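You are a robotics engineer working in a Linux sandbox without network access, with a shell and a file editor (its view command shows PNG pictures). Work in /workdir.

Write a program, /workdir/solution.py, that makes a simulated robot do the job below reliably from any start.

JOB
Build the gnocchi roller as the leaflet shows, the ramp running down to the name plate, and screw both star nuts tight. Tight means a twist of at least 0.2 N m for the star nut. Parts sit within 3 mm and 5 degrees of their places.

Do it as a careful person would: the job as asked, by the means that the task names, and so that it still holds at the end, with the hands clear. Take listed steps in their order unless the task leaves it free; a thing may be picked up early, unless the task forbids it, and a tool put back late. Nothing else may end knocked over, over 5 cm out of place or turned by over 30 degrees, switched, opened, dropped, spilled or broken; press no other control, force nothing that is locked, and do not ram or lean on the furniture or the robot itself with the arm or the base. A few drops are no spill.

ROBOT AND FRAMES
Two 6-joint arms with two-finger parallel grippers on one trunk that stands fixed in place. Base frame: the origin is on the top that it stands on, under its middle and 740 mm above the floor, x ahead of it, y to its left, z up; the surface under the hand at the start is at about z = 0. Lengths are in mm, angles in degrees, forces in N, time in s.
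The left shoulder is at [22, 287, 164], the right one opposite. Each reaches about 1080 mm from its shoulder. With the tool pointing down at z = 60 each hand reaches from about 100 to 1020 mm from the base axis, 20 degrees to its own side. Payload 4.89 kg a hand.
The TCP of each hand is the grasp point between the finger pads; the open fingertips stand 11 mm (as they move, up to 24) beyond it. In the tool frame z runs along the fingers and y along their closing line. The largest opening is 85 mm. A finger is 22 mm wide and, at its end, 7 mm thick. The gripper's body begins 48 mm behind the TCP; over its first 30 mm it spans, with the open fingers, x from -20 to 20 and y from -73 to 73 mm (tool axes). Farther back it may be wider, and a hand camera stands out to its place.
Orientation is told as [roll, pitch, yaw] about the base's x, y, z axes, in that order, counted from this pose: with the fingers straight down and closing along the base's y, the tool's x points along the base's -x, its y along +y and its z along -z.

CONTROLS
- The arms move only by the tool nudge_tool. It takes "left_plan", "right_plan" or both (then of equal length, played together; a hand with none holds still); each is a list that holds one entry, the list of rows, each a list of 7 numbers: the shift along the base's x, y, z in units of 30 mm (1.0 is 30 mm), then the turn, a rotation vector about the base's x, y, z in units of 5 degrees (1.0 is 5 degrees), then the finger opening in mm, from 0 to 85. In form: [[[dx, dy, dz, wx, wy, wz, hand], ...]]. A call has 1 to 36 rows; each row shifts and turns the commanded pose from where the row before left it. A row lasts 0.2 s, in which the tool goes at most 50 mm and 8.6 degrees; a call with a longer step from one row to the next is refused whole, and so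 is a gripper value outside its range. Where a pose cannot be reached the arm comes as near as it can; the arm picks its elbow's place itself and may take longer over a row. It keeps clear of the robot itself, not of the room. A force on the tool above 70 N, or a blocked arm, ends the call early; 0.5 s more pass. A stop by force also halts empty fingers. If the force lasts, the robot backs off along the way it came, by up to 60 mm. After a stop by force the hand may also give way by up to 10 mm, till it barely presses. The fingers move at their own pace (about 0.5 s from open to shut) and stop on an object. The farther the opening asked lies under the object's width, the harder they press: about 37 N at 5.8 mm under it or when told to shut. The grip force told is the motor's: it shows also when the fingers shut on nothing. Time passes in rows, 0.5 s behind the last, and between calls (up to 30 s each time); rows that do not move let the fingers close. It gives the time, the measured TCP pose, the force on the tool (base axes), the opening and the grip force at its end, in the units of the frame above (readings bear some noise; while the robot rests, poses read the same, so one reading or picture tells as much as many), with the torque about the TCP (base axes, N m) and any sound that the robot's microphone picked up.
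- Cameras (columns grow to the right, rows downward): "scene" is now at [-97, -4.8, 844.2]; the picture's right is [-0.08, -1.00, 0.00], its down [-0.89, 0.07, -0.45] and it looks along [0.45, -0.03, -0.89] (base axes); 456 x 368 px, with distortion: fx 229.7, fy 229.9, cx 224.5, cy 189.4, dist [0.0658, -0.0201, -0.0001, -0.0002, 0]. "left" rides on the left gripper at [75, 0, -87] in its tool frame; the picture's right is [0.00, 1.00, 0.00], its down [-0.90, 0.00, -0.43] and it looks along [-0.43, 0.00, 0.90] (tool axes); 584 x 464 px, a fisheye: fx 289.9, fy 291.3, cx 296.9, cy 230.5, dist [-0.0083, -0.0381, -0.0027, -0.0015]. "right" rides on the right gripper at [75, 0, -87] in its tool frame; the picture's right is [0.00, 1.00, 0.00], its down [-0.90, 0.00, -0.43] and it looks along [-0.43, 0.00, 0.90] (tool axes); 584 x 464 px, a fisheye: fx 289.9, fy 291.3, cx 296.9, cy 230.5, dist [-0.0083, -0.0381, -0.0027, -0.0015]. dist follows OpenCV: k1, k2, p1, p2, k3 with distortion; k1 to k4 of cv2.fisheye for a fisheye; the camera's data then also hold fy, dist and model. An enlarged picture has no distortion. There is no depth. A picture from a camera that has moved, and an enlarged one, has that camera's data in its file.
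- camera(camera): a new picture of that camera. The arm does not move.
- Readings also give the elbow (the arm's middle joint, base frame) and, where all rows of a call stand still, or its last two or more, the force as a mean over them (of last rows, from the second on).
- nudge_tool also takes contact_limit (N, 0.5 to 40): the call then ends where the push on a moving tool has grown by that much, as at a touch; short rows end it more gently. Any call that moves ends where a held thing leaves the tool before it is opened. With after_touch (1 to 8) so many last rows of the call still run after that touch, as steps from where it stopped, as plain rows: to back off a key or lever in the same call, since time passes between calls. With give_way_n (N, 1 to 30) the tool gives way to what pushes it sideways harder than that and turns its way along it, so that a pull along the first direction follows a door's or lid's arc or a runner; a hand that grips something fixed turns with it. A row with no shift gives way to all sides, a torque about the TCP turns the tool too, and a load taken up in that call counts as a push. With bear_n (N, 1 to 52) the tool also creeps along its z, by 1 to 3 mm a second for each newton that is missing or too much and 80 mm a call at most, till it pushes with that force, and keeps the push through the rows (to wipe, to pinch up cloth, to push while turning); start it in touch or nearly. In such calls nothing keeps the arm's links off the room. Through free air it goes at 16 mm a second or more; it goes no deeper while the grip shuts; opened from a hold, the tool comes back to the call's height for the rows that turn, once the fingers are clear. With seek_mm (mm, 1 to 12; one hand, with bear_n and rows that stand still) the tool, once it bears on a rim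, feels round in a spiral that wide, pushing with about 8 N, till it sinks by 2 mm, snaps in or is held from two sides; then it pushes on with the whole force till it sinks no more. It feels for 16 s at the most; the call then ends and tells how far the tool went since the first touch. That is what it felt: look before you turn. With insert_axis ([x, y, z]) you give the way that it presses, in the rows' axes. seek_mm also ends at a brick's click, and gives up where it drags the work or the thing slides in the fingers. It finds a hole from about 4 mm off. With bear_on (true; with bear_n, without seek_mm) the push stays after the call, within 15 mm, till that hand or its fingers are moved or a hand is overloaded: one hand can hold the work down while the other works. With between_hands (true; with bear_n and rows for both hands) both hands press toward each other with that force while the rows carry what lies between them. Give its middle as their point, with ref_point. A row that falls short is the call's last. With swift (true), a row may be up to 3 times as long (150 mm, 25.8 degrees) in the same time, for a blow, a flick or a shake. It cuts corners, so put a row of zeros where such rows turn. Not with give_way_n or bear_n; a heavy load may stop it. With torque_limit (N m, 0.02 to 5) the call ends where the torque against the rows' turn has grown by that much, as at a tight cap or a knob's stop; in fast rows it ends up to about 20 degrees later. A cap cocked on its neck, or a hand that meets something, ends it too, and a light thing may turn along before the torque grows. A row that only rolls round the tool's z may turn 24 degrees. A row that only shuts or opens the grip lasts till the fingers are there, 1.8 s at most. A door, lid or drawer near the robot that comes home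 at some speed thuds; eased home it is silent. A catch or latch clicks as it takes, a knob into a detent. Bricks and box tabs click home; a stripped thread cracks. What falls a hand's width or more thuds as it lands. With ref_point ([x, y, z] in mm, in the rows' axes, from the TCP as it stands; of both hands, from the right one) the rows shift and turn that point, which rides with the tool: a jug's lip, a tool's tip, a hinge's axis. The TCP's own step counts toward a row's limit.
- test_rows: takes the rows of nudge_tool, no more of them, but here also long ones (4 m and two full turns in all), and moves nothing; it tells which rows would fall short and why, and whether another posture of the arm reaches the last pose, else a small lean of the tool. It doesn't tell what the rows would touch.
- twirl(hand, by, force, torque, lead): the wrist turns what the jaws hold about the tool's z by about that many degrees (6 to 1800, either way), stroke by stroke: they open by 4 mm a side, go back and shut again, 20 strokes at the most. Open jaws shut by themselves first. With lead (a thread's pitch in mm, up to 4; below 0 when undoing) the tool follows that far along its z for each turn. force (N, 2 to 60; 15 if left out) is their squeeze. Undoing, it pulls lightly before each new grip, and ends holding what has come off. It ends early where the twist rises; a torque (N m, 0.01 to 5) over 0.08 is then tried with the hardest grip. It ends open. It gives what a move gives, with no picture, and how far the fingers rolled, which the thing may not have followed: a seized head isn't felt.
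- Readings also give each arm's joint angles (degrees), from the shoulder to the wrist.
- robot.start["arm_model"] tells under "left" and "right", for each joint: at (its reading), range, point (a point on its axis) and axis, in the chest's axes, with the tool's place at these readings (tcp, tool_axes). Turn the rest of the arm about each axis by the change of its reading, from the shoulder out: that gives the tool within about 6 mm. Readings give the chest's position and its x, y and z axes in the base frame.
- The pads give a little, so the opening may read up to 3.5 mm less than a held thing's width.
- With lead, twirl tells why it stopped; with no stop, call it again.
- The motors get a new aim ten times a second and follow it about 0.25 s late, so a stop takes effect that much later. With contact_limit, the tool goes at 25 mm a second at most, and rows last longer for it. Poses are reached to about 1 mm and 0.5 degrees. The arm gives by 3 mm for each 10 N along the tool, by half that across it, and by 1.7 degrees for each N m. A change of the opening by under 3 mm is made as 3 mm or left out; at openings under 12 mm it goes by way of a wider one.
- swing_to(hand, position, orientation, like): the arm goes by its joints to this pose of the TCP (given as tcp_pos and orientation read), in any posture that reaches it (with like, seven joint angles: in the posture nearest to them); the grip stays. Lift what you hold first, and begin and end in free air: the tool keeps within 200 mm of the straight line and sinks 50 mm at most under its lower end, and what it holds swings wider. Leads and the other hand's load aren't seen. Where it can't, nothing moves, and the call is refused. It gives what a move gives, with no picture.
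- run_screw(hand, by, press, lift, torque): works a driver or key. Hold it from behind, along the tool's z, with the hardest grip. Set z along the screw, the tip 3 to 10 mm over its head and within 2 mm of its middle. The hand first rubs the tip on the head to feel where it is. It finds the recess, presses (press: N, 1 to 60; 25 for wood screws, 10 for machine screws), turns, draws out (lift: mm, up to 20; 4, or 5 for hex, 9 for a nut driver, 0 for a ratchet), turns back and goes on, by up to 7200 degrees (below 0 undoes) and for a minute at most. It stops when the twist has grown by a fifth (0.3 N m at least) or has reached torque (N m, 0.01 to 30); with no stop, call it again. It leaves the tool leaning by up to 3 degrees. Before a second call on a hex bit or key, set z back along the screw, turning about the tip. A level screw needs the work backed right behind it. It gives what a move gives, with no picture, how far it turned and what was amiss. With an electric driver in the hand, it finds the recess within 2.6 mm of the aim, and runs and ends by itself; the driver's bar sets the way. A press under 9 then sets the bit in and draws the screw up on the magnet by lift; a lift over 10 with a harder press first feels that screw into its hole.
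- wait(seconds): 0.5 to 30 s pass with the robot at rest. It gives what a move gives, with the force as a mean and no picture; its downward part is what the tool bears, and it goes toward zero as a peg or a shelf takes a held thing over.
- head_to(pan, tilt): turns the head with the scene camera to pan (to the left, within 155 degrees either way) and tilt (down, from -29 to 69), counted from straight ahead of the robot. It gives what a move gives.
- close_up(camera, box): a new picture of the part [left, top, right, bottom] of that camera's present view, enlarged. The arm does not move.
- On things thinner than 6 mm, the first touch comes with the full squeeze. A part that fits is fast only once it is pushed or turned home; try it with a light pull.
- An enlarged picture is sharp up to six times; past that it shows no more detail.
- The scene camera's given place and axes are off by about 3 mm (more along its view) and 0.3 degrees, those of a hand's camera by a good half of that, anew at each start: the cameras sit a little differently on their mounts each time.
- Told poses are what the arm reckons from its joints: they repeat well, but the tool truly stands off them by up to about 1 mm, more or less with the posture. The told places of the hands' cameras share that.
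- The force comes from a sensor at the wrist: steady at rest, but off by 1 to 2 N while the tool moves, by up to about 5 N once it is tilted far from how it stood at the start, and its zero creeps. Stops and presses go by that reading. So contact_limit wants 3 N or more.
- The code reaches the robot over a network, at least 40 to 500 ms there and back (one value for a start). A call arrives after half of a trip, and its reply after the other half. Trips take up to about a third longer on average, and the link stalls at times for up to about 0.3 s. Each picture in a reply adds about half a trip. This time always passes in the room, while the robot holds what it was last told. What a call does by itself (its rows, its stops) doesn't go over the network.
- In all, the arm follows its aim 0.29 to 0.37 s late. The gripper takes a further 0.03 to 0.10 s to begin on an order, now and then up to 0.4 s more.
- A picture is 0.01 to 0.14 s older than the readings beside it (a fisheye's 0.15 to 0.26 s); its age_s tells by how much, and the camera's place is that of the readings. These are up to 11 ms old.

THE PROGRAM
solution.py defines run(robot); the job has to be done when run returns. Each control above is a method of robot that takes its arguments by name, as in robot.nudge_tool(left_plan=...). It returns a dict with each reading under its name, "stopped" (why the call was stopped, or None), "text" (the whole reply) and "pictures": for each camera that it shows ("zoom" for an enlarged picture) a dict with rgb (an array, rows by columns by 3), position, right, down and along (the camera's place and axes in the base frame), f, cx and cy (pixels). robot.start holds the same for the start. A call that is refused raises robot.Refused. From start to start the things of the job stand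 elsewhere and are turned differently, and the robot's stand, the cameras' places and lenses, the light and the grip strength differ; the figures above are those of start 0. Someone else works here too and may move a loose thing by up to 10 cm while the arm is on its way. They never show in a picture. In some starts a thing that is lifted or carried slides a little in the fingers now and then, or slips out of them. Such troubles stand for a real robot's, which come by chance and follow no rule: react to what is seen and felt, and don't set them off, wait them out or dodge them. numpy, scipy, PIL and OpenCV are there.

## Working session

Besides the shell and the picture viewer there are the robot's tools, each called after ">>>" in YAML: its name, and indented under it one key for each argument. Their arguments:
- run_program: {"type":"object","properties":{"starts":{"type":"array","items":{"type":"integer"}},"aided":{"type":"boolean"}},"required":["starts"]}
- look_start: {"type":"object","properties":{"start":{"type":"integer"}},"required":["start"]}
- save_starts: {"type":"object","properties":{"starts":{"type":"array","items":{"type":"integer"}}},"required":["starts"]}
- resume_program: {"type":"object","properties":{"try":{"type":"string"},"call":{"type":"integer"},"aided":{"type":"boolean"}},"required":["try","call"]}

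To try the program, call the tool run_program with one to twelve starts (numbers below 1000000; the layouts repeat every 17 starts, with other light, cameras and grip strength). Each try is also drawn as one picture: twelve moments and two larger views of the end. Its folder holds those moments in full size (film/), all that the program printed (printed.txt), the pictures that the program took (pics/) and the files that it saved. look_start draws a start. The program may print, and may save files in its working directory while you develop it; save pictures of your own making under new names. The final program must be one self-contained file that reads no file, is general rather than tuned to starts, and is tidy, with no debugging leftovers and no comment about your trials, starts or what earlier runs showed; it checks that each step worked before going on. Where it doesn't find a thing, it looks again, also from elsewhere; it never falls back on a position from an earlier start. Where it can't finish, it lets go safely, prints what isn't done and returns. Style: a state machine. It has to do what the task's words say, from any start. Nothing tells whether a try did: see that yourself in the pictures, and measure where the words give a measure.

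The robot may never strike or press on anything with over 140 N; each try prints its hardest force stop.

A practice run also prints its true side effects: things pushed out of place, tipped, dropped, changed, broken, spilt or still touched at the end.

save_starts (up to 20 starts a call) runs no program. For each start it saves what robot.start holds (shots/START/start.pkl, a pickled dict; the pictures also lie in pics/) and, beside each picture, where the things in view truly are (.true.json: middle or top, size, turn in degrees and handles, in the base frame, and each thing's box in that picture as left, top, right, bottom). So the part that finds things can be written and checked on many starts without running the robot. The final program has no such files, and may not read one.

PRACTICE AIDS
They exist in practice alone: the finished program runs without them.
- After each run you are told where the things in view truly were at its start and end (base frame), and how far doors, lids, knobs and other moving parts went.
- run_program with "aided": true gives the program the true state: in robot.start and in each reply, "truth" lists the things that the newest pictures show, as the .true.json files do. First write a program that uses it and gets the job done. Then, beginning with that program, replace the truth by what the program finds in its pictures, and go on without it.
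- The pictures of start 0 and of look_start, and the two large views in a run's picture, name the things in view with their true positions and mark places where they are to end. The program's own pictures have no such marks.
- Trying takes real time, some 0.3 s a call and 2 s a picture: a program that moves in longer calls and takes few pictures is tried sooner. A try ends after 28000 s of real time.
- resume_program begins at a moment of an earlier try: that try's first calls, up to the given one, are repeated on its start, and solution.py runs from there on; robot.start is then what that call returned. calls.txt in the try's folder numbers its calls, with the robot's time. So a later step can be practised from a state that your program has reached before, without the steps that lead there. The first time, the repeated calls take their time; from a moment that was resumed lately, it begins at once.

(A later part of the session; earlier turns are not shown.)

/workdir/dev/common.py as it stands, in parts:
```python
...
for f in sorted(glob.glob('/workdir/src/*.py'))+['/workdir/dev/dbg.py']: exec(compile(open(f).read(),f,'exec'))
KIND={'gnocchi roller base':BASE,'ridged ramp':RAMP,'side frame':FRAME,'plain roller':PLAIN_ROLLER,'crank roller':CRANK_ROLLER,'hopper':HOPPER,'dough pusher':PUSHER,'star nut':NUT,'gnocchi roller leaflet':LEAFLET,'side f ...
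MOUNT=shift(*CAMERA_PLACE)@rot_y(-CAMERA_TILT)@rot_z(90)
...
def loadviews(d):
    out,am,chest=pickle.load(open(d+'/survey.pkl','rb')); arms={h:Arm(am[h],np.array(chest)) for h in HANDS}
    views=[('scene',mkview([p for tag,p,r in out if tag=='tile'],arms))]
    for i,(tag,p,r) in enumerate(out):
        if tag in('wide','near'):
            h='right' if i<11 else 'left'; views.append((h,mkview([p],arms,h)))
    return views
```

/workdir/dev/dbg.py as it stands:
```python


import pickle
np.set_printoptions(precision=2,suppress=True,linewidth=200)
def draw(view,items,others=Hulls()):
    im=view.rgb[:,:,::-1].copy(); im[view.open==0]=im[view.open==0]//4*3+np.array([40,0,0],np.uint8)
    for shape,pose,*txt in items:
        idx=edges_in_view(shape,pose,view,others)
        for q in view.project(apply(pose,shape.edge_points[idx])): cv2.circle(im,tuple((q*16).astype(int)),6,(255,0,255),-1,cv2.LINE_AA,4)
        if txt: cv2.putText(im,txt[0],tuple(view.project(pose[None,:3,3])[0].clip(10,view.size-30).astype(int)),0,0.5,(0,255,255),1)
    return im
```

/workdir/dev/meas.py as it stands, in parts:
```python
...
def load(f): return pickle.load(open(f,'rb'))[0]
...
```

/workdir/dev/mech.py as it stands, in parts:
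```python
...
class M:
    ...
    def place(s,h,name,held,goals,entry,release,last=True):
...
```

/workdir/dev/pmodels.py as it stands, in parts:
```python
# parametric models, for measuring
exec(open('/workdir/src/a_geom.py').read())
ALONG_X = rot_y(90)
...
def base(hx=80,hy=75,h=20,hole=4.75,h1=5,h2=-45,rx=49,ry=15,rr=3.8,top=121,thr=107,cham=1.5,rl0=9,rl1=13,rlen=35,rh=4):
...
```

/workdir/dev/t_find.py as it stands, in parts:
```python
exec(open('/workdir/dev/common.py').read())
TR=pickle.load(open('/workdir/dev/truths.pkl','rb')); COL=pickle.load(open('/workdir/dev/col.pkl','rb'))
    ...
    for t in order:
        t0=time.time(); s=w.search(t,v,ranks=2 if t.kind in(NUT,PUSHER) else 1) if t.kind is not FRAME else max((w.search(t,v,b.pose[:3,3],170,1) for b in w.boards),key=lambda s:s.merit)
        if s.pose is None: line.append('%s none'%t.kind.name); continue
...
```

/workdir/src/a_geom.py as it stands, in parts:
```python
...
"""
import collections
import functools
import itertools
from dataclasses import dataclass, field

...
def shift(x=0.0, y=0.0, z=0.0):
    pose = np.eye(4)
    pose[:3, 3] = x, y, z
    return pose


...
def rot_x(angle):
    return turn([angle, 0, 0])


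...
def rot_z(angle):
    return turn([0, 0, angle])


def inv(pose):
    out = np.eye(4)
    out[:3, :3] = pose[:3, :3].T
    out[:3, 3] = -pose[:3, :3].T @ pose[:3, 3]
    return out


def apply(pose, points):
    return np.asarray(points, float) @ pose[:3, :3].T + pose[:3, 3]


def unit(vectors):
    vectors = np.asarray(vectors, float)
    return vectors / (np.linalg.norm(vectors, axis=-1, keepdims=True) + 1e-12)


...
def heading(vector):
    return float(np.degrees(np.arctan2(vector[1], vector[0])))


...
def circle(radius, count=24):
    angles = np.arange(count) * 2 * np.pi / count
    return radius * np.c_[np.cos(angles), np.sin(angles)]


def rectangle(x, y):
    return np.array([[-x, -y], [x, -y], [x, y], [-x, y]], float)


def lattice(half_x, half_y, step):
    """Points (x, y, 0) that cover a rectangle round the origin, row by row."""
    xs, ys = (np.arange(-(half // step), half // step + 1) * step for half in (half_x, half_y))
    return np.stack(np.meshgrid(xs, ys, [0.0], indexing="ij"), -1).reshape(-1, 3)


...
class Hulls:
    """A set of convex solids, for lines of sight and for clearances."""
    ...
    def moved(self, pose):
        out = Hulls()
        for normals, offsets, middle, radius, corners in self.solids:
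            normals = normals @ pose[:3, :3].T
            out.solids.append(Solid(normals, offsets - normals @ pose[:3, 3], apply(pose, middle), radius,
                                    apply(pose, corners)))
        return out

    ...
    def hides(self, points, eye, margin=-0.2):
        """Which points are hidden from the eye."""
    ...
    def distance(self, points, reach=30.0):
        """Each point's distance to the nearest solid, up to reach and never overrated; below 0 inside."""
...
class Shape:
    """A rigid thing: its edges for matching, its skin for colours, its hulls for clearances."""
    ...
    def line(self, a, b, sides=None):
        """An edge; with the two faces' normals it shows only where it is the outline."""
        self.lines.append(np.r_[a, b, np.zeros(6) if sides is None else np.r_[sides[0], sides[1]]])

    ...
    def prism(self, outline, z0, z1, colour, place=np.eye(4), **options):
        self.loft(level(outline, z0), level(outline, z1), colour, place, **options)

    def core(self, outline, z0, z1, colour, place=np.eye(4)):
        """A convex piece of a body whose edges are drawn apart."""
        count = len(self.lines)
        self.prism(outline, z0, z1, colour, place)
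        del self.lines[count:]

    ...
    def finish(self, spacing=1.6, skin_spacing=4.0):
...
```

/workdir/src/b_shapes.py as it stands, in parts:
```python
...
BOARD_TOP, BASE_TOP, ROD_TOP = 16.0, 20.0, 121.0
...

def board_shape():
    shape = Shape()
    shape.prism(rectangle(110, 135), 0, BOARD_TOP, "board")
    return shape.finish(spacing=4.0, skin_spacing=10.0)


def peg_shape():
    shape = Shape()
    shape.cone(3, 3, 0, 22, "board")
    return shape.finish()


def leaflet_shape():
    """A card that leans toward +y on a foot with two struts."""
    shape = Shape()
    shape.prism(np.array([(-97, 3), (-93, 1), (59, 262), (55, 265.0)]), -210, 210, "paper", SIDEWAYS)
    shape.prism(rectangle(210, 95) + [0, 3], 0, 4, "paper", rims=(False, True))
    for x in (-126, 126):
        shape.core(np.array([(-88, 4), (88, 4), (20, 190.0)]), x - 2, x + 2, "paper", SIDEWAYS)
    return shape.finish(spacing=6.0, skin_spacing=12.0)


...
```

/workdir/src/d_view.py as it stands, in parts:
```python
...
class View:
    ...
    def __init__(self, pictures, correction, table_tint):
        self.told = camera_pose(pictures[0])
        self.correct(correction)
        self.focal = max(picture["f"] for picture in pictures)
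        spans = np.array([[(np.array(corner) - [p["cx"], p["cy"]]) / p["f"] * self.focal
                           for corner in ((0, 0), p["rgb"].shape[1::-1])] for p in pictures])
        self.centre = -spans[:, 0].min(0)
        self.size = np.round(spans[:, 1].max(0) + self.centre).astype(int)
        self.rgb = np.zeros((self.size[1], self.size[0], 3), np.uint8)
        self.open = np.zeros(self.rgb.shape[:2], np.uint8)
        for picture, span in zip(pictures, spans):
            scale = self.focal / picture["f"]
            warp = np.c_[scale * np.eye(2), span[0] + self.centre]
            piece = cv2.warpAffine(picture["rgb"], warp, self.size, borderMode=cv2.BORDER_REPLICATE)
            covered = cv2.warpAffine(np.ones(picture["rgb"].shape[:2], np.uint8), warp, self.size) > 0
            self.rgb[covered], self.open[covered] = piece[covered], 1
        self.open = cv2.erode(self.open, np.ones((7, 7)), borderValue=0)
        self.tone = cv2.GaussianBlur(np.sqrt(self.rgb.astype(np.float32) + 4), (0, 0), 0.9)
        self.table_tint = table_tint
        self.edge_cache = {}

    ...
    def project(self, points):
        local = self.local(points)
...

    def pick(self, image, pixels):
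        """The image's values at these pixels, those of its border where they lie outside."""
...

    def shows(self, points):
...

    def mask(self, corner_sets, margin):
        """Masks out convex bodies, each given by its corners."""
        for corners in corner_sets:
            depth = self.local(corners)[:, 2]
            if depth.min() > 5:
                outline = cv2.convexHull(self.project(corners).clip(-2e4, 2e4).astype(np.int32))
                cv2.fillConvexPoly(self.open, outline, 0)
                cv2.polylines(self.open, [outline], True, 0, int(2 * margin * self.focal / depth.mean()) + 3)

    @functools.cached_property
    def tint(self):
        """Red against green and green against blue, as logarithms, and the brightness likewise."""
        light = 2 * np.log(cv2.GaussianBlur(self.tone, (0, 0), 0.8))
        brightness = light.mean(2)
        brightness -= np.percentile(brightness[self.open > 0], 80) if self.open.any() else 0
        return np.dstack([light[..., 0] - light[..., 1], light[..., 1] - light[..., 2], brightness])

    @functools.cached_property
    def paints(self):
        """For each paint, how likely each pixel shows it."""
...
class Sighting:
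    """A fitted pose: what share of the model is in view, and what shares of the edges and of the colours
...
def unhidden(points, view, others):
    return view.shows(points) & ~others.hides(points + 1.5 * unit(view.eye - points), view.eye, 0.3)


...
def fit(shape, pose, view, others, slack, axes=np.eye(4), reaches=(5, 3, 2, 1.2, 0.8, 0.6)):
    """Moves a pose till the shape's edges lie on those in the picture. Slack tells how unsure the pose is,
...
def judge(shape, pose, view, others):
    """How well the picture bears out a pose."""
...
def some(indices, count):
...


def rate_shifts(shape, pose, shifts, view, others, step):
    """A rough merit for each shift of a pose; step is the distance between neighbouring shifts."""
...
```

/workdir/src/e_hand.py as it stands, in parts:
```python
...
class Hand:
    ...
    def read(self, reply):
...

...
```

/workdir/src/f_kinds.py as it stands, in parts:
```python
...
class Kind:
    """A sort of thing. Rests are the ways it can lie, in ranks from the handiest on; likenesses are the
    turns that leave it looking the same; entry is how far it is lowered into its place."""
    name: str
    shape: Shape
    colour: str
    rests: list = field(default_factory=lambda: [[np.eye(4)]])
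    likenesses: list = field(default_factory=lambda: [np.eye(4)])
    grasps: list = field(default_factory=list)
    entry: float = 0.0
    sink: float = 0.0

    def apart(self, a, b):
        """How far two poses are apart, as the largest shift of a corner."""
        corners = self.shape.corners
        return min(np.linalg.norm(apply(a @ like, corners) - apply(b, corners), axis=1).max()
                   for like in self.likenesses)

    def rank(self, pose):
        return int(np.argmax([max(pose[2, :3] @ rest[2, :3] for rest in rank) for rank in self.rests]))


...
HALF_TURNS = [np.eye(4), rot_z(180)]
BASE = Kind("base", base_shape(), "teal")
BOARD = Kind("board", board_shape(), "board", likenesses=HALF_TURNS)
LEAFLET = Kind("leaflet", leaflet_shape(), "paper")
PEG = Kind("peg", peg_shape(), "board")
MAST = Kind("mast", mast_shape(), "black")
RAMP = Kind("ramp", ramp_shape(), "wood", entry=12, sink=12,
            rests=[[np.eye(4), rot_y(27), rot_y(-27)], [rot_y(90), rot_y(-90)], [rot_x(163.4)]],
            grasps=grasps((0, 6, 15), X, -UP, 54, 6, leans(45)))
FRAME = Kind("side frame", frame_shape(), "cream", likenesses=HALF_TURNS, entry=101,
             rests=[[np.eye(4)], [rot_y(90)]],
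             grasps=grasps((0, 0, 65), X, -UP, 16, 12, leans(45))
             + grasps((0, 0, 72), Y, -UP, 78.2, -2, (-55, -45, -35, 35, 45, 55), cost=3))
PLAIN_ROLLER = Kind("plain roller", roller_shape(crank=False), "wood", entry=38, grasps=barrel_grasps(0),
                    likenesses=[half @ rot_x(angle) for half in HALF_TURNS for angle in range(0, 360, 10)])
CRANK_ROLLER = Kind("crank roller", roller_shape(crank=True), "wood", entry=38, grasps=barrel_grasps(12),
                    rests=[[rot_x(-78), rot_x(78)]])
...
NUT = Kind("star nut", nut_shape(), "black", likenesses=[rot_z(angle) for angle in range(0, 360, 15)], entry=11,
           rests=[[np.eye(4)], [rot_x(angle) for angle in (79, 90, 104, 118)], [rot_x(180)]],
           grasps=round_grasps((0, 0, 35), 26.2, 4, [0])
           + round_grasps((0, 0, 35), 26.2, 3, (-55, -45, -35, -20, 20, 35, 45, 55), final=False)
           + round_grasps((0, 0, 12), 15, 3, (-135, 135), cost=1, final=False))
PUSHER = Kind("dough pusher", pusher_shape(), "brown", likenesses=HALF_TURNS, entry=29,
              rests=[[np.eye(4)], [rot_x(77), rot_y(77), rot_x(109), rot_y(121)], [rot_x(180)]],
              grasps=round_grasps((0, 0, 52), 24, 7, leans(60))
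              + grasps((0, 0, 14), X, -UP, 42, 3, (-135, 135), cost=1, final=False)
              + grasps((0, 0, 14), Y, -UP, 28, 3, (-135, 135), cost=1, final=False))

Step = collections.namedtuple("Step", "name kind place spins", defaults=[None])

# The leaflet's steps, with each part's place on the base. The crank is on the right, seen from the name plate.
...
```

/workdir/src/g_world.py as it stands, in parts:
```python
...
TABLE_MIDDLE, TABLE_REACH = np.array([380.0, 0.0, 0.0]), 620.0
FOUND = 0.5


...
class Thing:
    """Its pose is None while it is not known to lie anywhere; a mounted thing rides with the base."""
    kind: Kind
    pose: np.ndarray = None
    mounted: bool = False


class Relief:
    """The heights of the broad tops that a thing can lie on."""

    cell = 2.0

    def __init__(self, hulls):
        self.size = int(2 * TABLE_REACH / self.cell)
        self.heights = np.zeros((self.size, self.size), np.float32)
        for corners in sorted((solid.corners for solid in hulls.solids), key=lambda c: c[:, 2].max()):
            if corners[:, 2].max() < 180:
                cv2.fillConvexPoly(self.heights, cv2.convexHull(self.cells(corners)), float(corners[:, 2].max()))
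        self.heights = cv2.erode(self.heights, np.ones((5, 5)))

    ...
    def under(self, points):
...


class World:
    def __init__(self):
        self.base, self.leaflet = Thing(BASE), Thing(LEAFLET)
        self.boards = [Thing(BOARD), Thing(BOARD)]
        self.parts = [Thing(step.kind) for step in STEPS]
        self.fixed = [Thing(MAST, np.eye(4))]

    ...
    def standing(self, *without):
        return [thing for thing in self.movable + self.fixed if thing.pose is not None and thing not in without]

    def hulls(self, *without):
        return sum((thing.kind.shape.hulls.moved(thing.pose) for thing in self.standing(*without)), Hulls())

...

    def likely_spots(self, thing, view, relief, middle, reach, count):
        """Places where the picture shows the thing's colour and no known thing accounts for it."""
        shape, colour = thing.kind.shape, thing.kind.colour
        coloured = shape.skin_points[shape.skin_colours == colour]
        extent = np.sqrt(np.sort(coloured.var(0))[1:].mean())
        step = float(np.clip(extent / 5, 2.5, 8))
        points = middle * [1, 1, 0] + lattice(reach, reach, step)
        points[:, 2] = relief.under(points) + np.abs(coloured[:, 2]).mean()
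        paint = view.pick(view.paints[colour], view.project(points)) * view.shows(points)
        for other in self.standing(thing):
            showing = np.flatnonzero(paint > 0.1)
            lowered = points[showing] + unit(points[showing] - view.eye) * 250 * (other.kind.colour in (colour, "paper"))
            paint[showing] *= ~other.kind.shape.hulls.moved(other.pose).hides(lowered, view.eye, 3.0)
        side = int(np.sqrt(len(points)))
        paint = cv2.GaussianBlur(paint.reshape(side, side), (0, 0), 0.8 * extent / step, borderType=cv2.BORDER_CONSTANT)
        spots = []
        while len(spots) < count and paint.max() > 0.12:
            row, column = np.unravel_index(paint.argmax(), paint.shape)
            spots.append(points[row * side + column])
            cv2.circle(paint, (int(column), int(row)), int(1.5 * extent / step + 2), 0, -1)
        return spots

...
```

View /workdir/view/a.png

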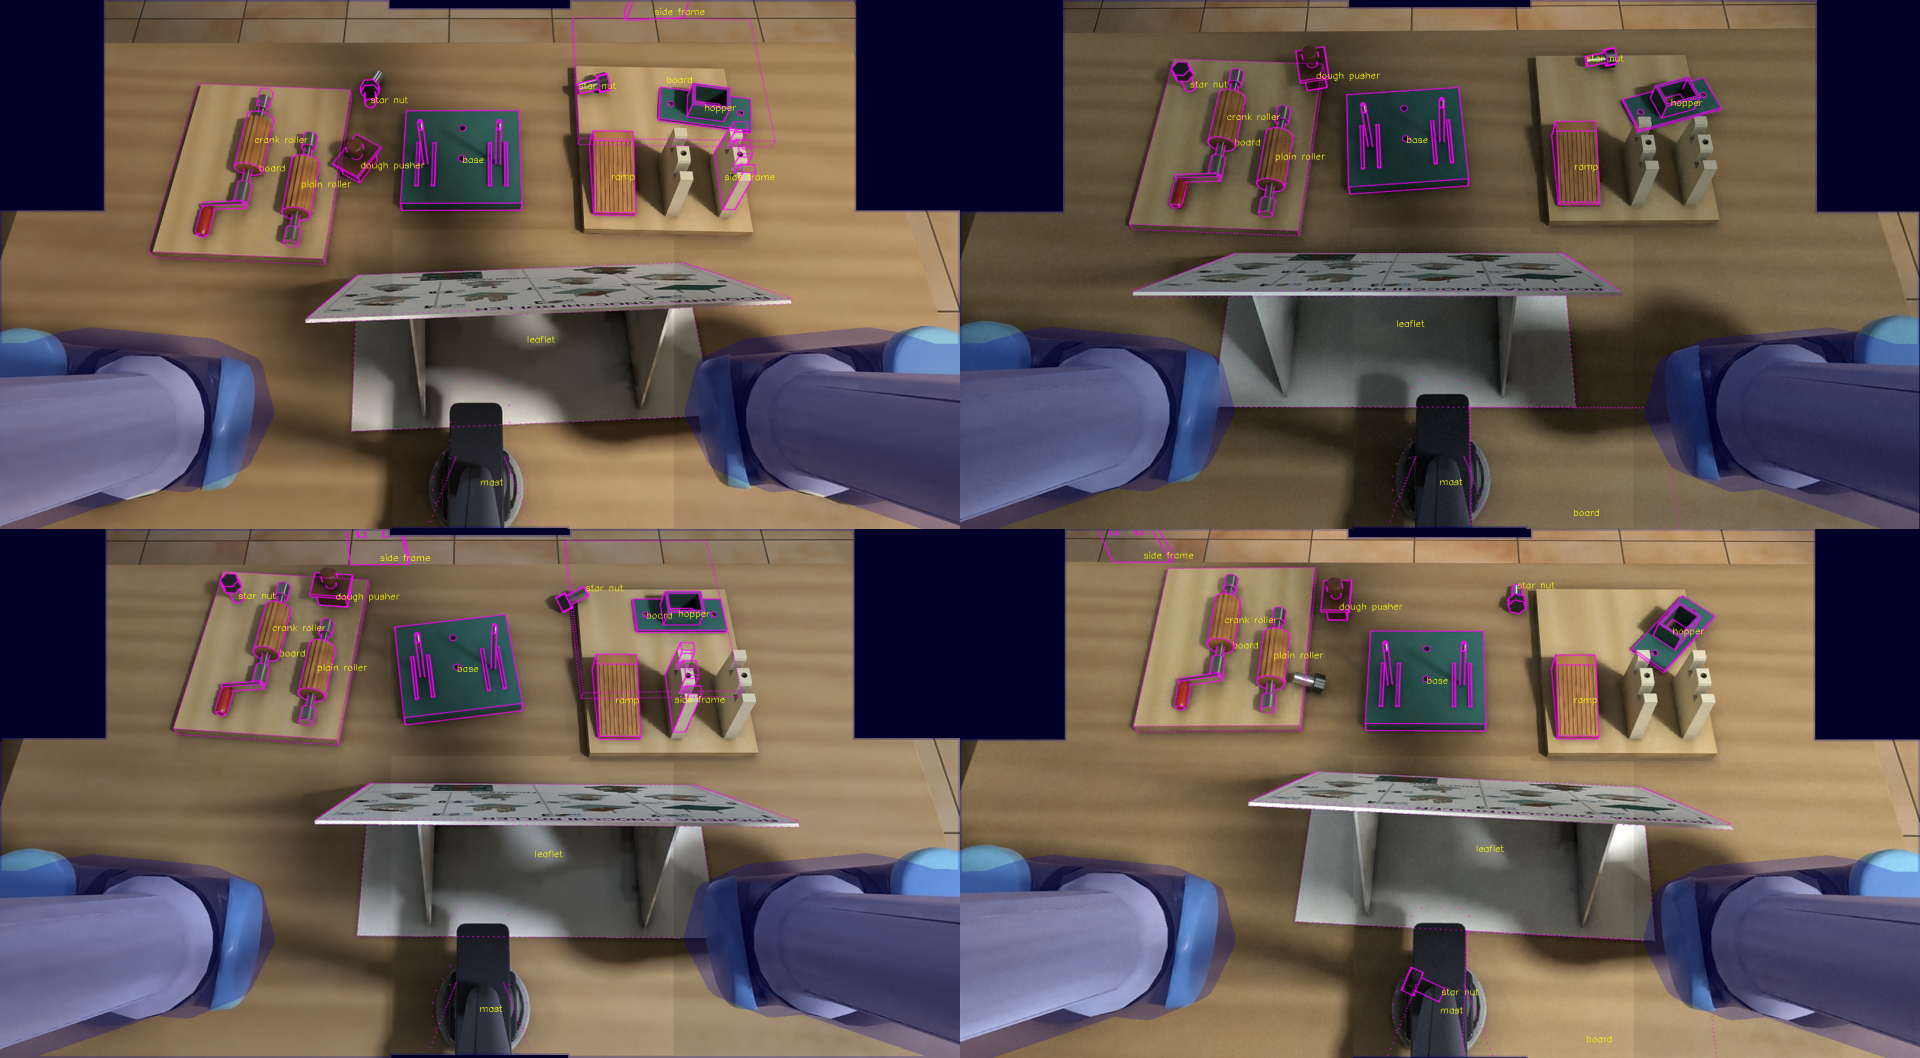

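```bash
cd /workdir && python3 - <<'E'
s=open('src/d_view.py').read()
s=s.replace('''            self.rgb[covered], self.open[covered] = piece[covered], 1
''','''            shared = covered & (self.open > 0)
            if shared.sum() > 500:
                piece = cv2.convertScaleAbs(piece, alpha=self.rgb[shared].mean() / piece[shared].mean())
            self.rgb[covered], self.open[covered] = piece[covered], 1
''')
open('src/d_view.py','w').write(s)
s=open('src/g_world.py').read()
s=s.replace("FOUND = 0.5\n","FOUND, SURE = 0.5, 0.66\nUNSEEN = Sighting(None, 0.0, 0.0, 0.0)\n")
s=s.replace("def __init__(self, hulls):\n        self.size = int(2 * TABLE_REACH / self.cell)\n        self.heights = np.zeros((self.size, self.size), np.float32)","def __init__(self, hulls, floor=0.0):\n        self.size = int(2 * TABLE_REACH / self.cell)\n        self.heights = np.full((self.size, self.size), floor, np.float32)")
a=s.index("    def likely_spots")
s=s[:a]+'''    def relief(self, thing):
        """What the thing may lie on; till the boards are found, a part is taken to lie on one."""
        if thing not in self.parts:
            return Relief(Hulls())
        return Relief(self.hulls(thing), BOARD_TOP * any(board.pose is None for board in self.boards))

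    def likely_spots(self, thing, view, middle=TABLE_MIDDLE, reach=TABLE_REACH, count=4):
        """Places where the picture shows the thing's colour and no known thing accounts for it."""
        shape, colour = thing.kind.shape, thing.kind.colour
        coloured = shape.skin_points[shape.skin_colours == colour]
        extent = np.sqrt(np.sort(coloured.var(0))[1:].mean())
        step = float(np.clip(extent / 5, 2.5, 8))
        points = middle * [1, 1, 0] + lattice(reach, reach, step)
        points[:, 2] = self.relief(thing).under(points) + np.abs(coloured[:, 2]).mean()
        paint = view.pick(view.paints[colour], view.project(points)) * view.shows(points)
        for other in self.standing(thing):
            showing = np.flatnonzero(paint > 0.1)
            behind = unit(points[showing] - view.eye) * 250 * (other.kind.colour in (colour, "paper"))
            paint[showing] *= ~other.hulls.hides(points[showing] + behind, view.eye, 3.0)
        side = int(np.sqrt(len(points)))
        paint = cv2.GaussianBlur(paint.reshape(side, side), (0, 0), 0.8 * extent / step, borderType=cv2.BORDER_CONSTANT)
        spots = []
        while len(spots) < count and paint.max() > 0.1:
            row, column = np.unravel_index(paint.argmax(), paint.shape)
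            spots.append(points[row * side + column])
            cv2.circle(paint, (int(column), int(row)), int(1.5 * extent / step + 2), 0, -1)
        return spots

    def search(self, thing, view, spots, ranks=1):
        """The best sighting of a thing near any of these spots, lying in any way of the first ranks."""
        kind, shape = thing.kind, thing.kind.shape
        others, relief = self.hulls(thing), self.relief(thing)
        step = float(np.clip(shape.radius / 18, 2.5, 8))
        feet = np.r_[some(shape.corners, 40), some(shape.skin_points, 60)]
        candidates = []
        for spot, rest in itertools.product(spots, itertools.chain(*kind.rests[:ranks])):
            upright = rest[2, 2] > 0.999
            period = 360 / sum(like[2, 2] > 0.999 for like in kind.likenesses) if upright else 360
            shifts = spot + lattice(kind.spread, kind.spread, step)
            for yaw in np.arange(0, max(period, 60), np.clip(110 * step / shape.radius, 4, 15)):
                pose = rot_z(yaw) @ rest @ shift(*-kind.key)
                low = apply(pose, feet)
                shifts[:, 2] = (relief.under(low + shifts[:, None]) - low[:, 2]).max(1) - kind.sink * upright
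                merits = rate_shifts(shape, pose, shifts, view, others, step)
                candidates.append((merits.max(), shift(*shifts[merits.argmax()]) @ pose, upright))
        tried, best = [], UNSEEN
        for _, pose, upright in sorted(candidates, key=lambda candidate: -candidate[0])[:120]:
            if len(tried) < 10 and all(kind.apart(pose, other) > 2.5 * step for other in tried):
                tried.append(pose)
                tilt = 0.5 if upright else 6.0
                sighting = fit(shape, pose, view, others, [6, 6, 1.5, tilt, tilt, 8],
                               reaches=(1.5 * step, step, 2, 1.2, 0.8))
                sunk = np.mean(others.distance(apply(sighting.pose, shape.skin_points)) < -4)
                if sighting.merit > best.merit and (sunk < 0.06 or thing not in self.parts):
                    best = sighting
        return best

    def find(self, thing, view, ranks=2):
        """Searches round the thing's last place, then on the boards, then all over the table."""
        areas = [(board.pose[:3, 3], 190.0, 2) for board in self.boards if board.pose is not None]
        areas = areas * (thing in self.parts) + [(TABLE_MIDDLE, TABLE_REACH, 4)]
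        if thing.pose is not None:
            areas.insert(0, (thing.pose[:3, 3], 140.0 + thing.kind.spread, 2))
        best = UNSEEN
        for area in areas:
            if best.merit < SURE:
                best = max(best, self.search(thing, view, self.likely_spots(thing, view, *area), ranks), key=merit)
        return best

    def find_board(self, board, cargo, view):
        """A board is looked for under a part that it brings."""
        anchor = self.find(cargo, view, ranks=1)
        if anchor.merit < FOUND:
            return UNSEEN
        cargo.pose = anchor.pose
        seen = self.search(board, view, anchor.pose[:3, 3] + lattice(60, 60, 120) + lattice(60, 60, 60)[::2])
        cargo.pose = None
        return seen
'''
s=s.replace("anchor.pose[:3, 3] + lattice(60, 60, 120) + lattice(60, 60, 60)[::2]","anchor.pose[:3, 3] + lattice(90, 90, 90)")
s=s.replace('''    mounted: bool = False

''','''    mounted: bool = False

    @property
    def hulls(self):
        return self.kind.shape.hulls.moved(self.pose)


def merit(sighting):
    return sighting.merit

''')
s=s.replace("thing.kind.shape.hulls.moved(thing.pose) for thing in self.standing","thing.hulls for thing in self.standing")
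open('src/g_world.py','w').write(s)
s=open('src/f_kinds.py').read()
s=s.replace('''    def apart(self, a, b):''','''    def __post_init__(self):
        self.key = self.shape.skin_points[self.shape.skin_colours == self.colour].mean(0)
        self.spread = 6 + 0.3 * self.shape.radius

    def apart(self, a, b):''')
open('src/f_kinds.py','w').write(s)
s=open('dev/common.py').read()
s=s.replace("    return v\ndef loadviews","    if not hand: v.mask([s.corners for s in MAST.shape.hulls.solids],8)\n    return v\ndef loadviews")
open('dev/common.py','w').write(s)
s=open('dev/t_find.py').read()
a=s.index("t0=time.time(); s="); b=s.index("\n",a)
s=s[:a]+"t0=time.time(); s=w.find_board(t,w.parts[0 if t is w.boards[0] else 4],v) if t.kind is BOARD else w.find(t,v,ranks=2 if t.kind in(NUT,PUSHER) else 1)"+s[b:]
open('dev/t_find.py','w').write(s)
E
time (python3 dev/t_find.py 0 15 16 2 3 > /tmp/a.txt & python3 dev/t_find.py 4 7 8 9 > /tmp/b.txt; wait); cat /tmp/a.txt /tmp/b.txt
```

```text
_start0 !!lea e13 m72 | bas e1 m78 | boa e4 m59 | boa e4 m87 | cra e5 m79 | ram e1 m92 | pla e2 m82 | hop e3 m87 | sid e4 m56 | sid e2 m70 | dou e3 m80 | sta e4 m84 | sta e7 m53
start15 !!lea e11 m72 | bas e2 m73 | !!boa e17 m53 | boa e7 m74 | cra e5 m77 | ram e5 m86 | pla e3 m80 | hop e6 m78 | sid e6 m75 | !!sid e461 m56 | dou e5 m71 | !!sta e11 m61 | !!sta e72 m60
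start16 lea e6 m76 | bas e2 m79 | !!boa e13 m53 | boa e6 m62 | cra e4 m79 | ram e2 m93 | pla e3 m82 | hop e4 m77 | sid e3 m72 | sid e3 m72 | dou e2 m88 | sta e3 m83 | sta e6 m55
_start2 !!lea e18 m66 | bas e0 m76 | boa e6 m77 | boa e2 m64 | cra e4 m77 | ram e5 m88 | pla e5 m74 | hop e5 m75 | sid e5 m81 | sid e6 m88 | dou e2 m70 | sta e6 m77 | sta e2 m83
_start3 !!lea e10 m82 | bas e1 m80 | boa e8 m47 | boa e3 m68 | cra e2 m79 | ram e6 m90 | pla e2 m80 | hop e6 m81 | sid e7 m77 | sid e7 m76 | dou e1 m80 | !!sta e17 m83 | sta e3 m82
_start4 lea e6 m76 | bas e0 m76 | boa e7 m47 | boa e4 m70 | cra e4 m79 | ram e3 m89 | pla e4 m82 | hop e4 m83 | sid e4 m71 | sid e5 m72 | dou e3 m84 | !!sta e47 m77 | !!sta e69 m75
_start7 lea e7 m83 | bas e0 m79 | boa e2 m57 | boa e4 m65 | cra e4 m74 | ram e1 m94 | pla e4 m81 | hop e2 m86 | sid e1 m76 | sid e1 m82 | dou e6 m80 | sta e5 m84 | sta e3 m63
_start8 lea e4 m79 | bas e1 m73 | boa e3 m57 | boa e3 m74 | cra e4 m68 | ram e2 m91 | pla e5 m80 | hop e3 m83 | sid e2 m74 | sid e2 m74 | dou e1 m79 | sta e3 m82 | !!sta e257 m59
_start9 !!lea e10 m70 | bas e1 m82 | boa e5 m62 | !!boa e8 m80 | !!cra e8 m79 | ram e4 m92 | !!pla e10 m79 | hop e6 m71 | sid e4 m67 | sid e4 m70 | dou e2 m74 | sta e5 m74 | !!sta e8 m81
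real	3m16.386s
user	5m37.085s
sys	0m0.917s
```

```bash
cd /workdir && python3 - <<'E'
import cv2,numpy as np
ims=[cv2.imread('view/f%s.png'%s) for s in (15,4,8)]
ims=[a[20:430,int(a.shape[1]*.15):int(a.shape[1]*.87)] for a in ims]
w=min(a.shape[1] for a in ims); ims=[a[:,:w] for a in ims]
cv2.imwrite('view/a.png',np.vstack(ims))
E
```

```text
(no output)
```

View /workdir/view/a.png

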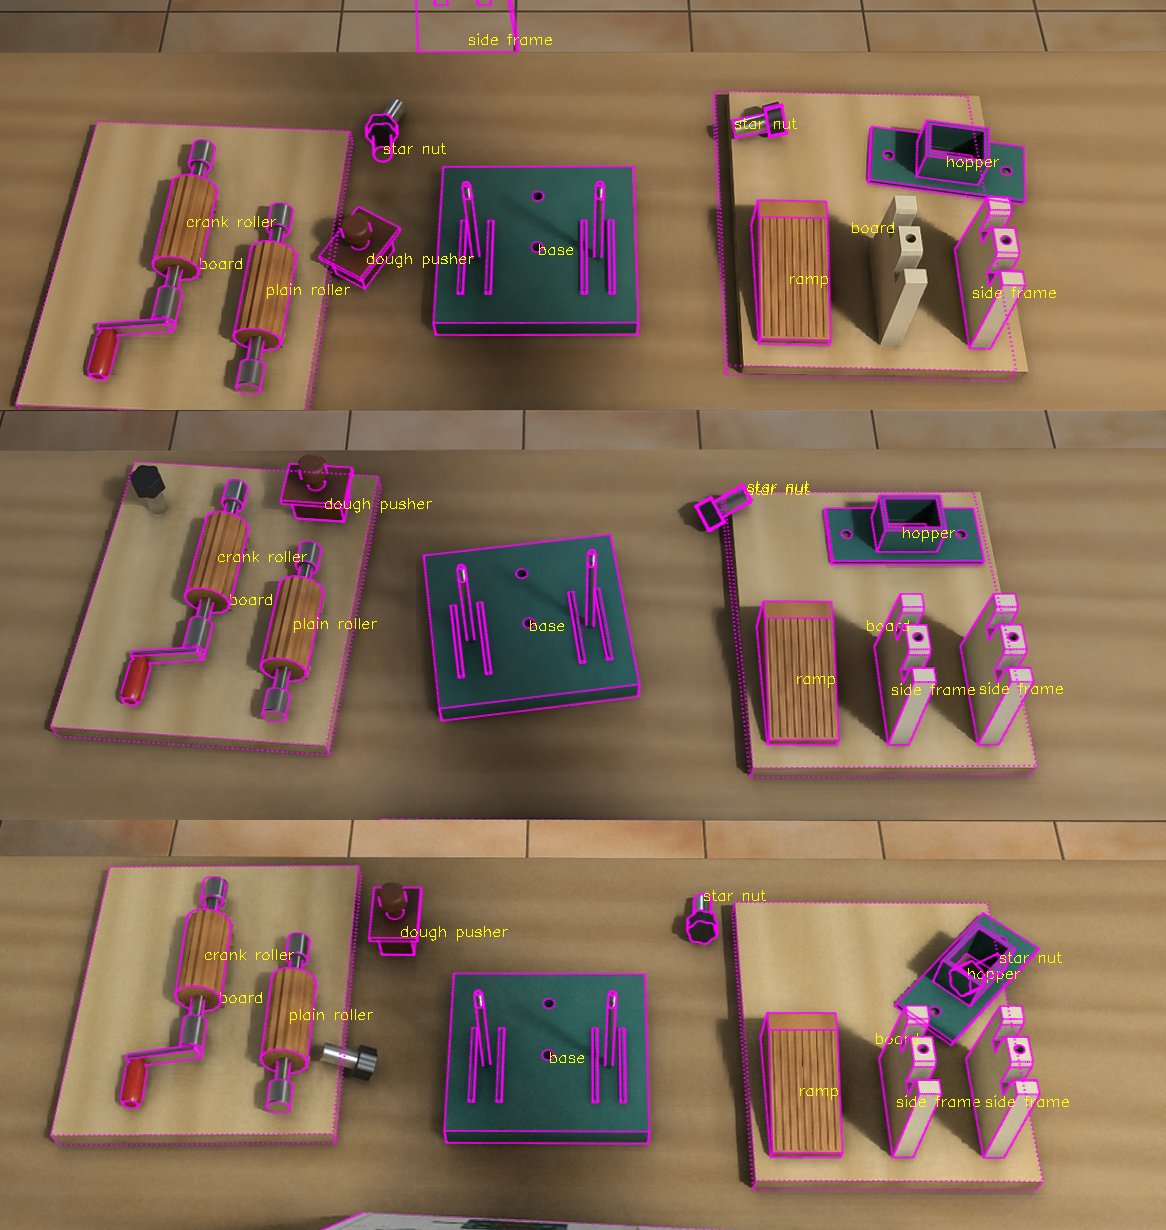

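```bash
cd /workdir && python3 - <<'E'
s=open('src/b_shapes.py').read()
a=s.index('def board_shape'); b=s.index('def leaflet_shape')
s=s[:a]+'''def board_shape(pegs=()):
    shape = Shape()
    shape.prism(rectangle(110, 135), 0, BOARD_TOP, "board")
    for x, y in pegs:
        shape.core(circle(3, 8) + [x, y], BOARD_TOP, 38, "board")
    return shape.finish(spacing=4.0, skin_spacing=10.0)


'''+s[b:]
open('src/b_shapes.py','w').write(s)
s=open('src/f_kinds.py').read()
s=s.replace('''BOARD = Kind("board", board_shape(), "board", likenesses=HALF_TURNS)
''','').replace('''PEG = Kind("peg", peg_shape(), "board")
''','')
s=s.replace('''    sink: float = 0.0
''','''    sink: float = 0.0
    seats: list = field(default_factory=list)
''')
s=s.replace('''entry is how far it is lowered into its place."""''','''entry is how far it is lowered into its place; sink is how far
    its pegs go into holes when it is upright; seats are a board's holders for parts."""''')
s=s.replace('''
Step = collections''','''PEGS = (-75, 70), (-5, 70)
FRAME_BOARD = Kind("side frame board", board_shape(PEGS), "board",
                   seats=[(RAMP, shift(70, 60, BOARD_TOP) @ rot_z(180))] + [(FRAME, shift(*peg, BOARD_TOP)) for peg in PEGS])
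ROLLER_BOARD = Kind("roller board", board_shape(), "board",
                    seats=[(CRANK_ROLLER, shift(5, -20, 34) @ rot_z(90) @ rot_x(-78)),
                           (PLAIN_ROLLER, shift(-70, 40, 34) @ rot_z(90))])

Step = collections''')
open('src/f_kinds.py','w').write(s)
s=open('src/d_view.py').read()
s=s.replace('''    @functools.cached_property
    def tint''','''    def without(self, corner_sets):
        """This view with more bodies masked out."""
        other = copy.copy(self)
        other.open, other.paints = self.open.copy(), self.paints
        other.mask(corner_sets, 0.5)
        return other

    @functools.cached_property
    def tint''')
open('src/d_view.py','w').write(s)
s=open('src/a_geom.py').read()
s=s.replace("import collections\n","import collections\nimport copy\nimport enum\n")
open('src/a_geom.py','w').write(s)
s=open('src/g_world.py').read()
s=s.replace("[Thing(BOARD), Thing(BOARD)]","[Thing(FRAME_BOARD), Thing(ROLLER_BOARD)]")
s=s.replace('''        self.fixed = [Thing(MAST, np.eye(4))]''','''        self.mast = Thing(MAST, np.eye(4))''').replace("self.movable + self.fixed","self.movable + [self.mast]")
s=s.replace('''    def hulls(self, *without):''','''    def loose(self, *without):
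        return [part for part in self.standing(*without) if part in self.parts and not part.mounted]

    def hulls(self, *without):''')
s=s.replace("return Relief(self.hulls(thing), BOARD_TOP","return Relief(self.hulls(thing, *self.loose()), BOARD_TOP")
s=s.replace('''        others, relief = self.hulls(thing), self.relief(thing)
''','''        others, relief = self.hulls(thing), self.relief(thing)
        view = view.without([apply(part.pose, part.kind.shape.corners) for part in self.loose(thing)])
''')
s=s.replace('''            behind = unit(points[showing] - view.eye) * 250 * (other.kind.colour in (colour, "paper"))
            paint[showing] *= ~other.hulls.hides(points[showing] + behind, view.eye, 3.0)
''','''            behind = unit(points[showing] - view.eye) * 250 * (other.kind.colour in (colour, "paper"))
            paint[showing] *= ~other.hulls.hides(points[showing] + behind, view.eye, 3.0)
''')
s=s.replace('''        paint = view.pick(view.paints[colour], view.project(points)) * view.shows(points)
''','''        view = view.without([apply(part.pose, part.kind.shape.corners) for part in self.loose(thing)])
        paint = view.pick(view.paints[colour], view.project(points)) * view.shows(points)
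''')
a=s.index("    def find(self")
s=s[:a]+'''    def find(self, thing, view, ranks=2):
        """Searches at the thing's last place and round it, then on the boards, then all over the table."""
        areas = [(board.pose[:3, 3], 200.0, 3) for board in self.boards if board.pose is not None]
        areas = areas * (thing in self.parts) + [(TABLE_MIDDLE, TABLE_REACH, 4)]
        best = UNSEEN
        if thing.pose is not None:
            best = self.search(thing, view, [apply(thing.pose, thing.kind.key)], ranks)
            areas.insert(0, (thing.pose[:3, 3], 140.0 + thing.kind.spread, 2))
        for area in areas:
            if best.merit < SURE:
                best = max(best, self.search(thing, view, self.likely_spots(thing, view, *area), ranks), key=merit)
        return best

    def find_board(self, board, view):
        """A board is looked for under the first part that it holds."""
        kind, seat = board.kind.seats[0]
        cargo = next(part for part in self.parts if part.kind is kind)
        anchor = self.find(cargo, view, ranks=1)
        if anchor.merit < FOUND:
            return UNSEEN
        guess = anchor.pose @ inv(seat)
        guess = shift(*guess[:2, 3]) @ rot_z(heading(guess[:2, 0]))
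        seen = fit(board.kind.shape, guess, view, self.hulls(board), [3, 3, 1, 0.2, 0.2, 1.5])
        if seen.merit < 0.35:
            return self.search(board, view, anchor.pose[:3, 3] + lattice(90, 90, 90))
        return Sighting(seen.pose, 1.0, 1.0, 1.0)

    def take_stock(self, view):
        """Finds what the view shows of all that has no known place."""
        for thing in (self.leaflet, self.base, *self.boards):
            if thing.pose is None:
                seen = self.find_board(thing, view) if thing in self.boards else self.find(thing, view)
                thing.pose = seen.pose if seen.merit > FOUND else None
        seats = [(kind, board.pose @ seat) for board in self.boards if board.pose is not None
                 for kind, seat in board.kind.seats]
        for part in sorted(self.parts, key=lambda part: -part.kind.shape.radius):
            if part.pose is None:
                seen = self.search(part, view, [apply(seat, kind.key) for kind, seat in seats if kind is part.kind])
                if seen.merit < FOUND:
                    seen = self.find(part, view)
                part.pose = seen.pose if seen.merit > FOUND else None
'''
open('src/g_world.py','w').write(s)
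s=open('dev/common.py').read()
s=s.replace("'side frame board':BOARD,'roller board':BOARD","'side frame board':FRAME_BOARD,'roller board':ROLLER_BOARD")
open('dev/common.py','w').write(s)
E
cat > dev/t_find.py <<'E'
exec(open('/workdir/dev/common.py').read())
TR=pickle.load(open('/workdir/dev/truths.pkl','rb')); COL=pickle.load(open('/workdir/dev/col.pkl','rb'))
for d in sorted(TR):
    if len(sys.argv)>1 and d.split('start')[1] not in sys.argv[1:]: continue
    v=loadviews(d)[0][1]; v.table_tint=np.median([r for dd,vi,c,r in COL if dd==d and vi==0][0]['table'],0)[:2]
    w=World(); line=[]; t0=time.time(); w.take_stock(v)
    off=shift(*([p for n,p in TR[d] if KIND[n] is BASE][0]-w.base.pose)[:3,3])
    for t in w.movable:
        if t.pose is None: line.append('!!%s none'%t.kind.name); continue
        e=min(t.kind.apart((off if t is not w.leaflet else np.eye(4))@t.pose,p) for n,p in TR[d] if KIND[n] is t.kind)
        line.append('%s%s e%.0f m%.0f'%('!!' if e>12 else '',t.kind.name[:3],e,judge(t.kind.shape,t.pose,v,w.hulls(t)).merit*100))
    print(d[-7:],'%.0fs'%(time.time()-t0),' | '.join(line),flush=True)
    cv2.imwrite('/workdir/view/f%s.png'%d.split('start')[1],draw(v,[(t.kind.shape,t.pose,t.kind.name) for t in w.standing()]))
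E
export OMP_NUM_THREADS=1 OPENBLAS_NUM_THREADS=1; time (python3 dev/t_find.py 0 15 16 2 3 > /tmp/a.txt & python3 dev/t_find.py 4 7 8 9 > /tmp/b.txt; wait); cat /tmp/a.txt /tmp/b.txt
```

```text
_start0 42s bas e1 m78 | !!lea e13 m72 | sid e4 m67 | rol e4 m89 | ram e1 m92 | sid e2 m70 | sid e2 m63 | pla e2 m82 | cra e5 m79 | hop e3 m87 | sta e4 m84 | sta e6 m52 | dou e3 m80
start15 39s bas e2 m73 | lea e11 m72 | sid e5 m66 | rol e4 m74 | ram e2 m92 | sid e4 m85 | sid e4 m76 | pla e2 m79 | cra e3 m75 | hop e4 m84 | sta e7 m63 | !!sta e72 m60 | dou e4 m71
start16 39s bas e2 m79 | lea e6 m76 | sid e4 m65 | rol e4 m78 | ram e3 m93 | sid e3 m72 | sid e6 m67 | pla e5 m82 | cra e5 m79 | hop e5 m81 | sta e4 m84 | sta e5 m55 | dou e3 m88
_start2 35s bas e0 m76 | !!lea e18 m66 | sid e5 m80 | rol e2 m67 | ram e4 m87 | sid e5 m88 | sid e4 m81 | pla e6 m75 | cra e4 m77 | hop e4 m76 | sta e5 m77 | sta e2 m83 | dou e2 m71
_start3 32s bas e1 m80 | lea e10 m82 | sid e6 m66 | rol e4 m74 | ram e4 m91 | sid e5 m77 | sid e5 m76 | pla e5 m79 | cra e9 m72 | hop e4 m85 | !!sta e15 m81 | sta e4 m82 | dou e4 m80
_start4 34s bas e0 m76 | lea e6 m76 | sid e1 m65 | rol e4 m74 | ram e2 m90 | sid e3 m74 | sid e2 m73 | pla e3 m82 | cra e3 m79 | hop e2 m89 | !!sta e40 m77 | sta e2 m85 | dou e3 m83
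_start7 36s bas e0 m79 | lea e7 m83 | sid e2 m64 | !!rol e349 m77 | ram e1 m93 | sid e1 m82 | sid e2 m76 | pla e3 m83 | cra e7 m68 | hop e6 m71 | sta e6 m67 | sta e2 m84 | dou e6 m80
_start8 34s bas e1 m73 | lea e4 m79 | sid e3 m65 | rol e3 m77 | ram e1 m92 | sid e2 m74 | sid e2 m74 | pla e5 m80 | cra e6 m78 | hop e3 m86 | sta e3 m82 | sta e8 m58 | dou e1 m79
_start9 28s bas e1 m82 | lea e10 m70 | sid e5 m70 | rol e7 m79 | ram e3 m92 | sid e3 m70 | sid e4 m67 | pla e9 m79 | cra e7 m80 | hop e4 m85 | sta e5 m74 | sta e7 m81 | dou e2 m74
real	3m10.001s
user	5m16.285s
sys	0m0.878s
```

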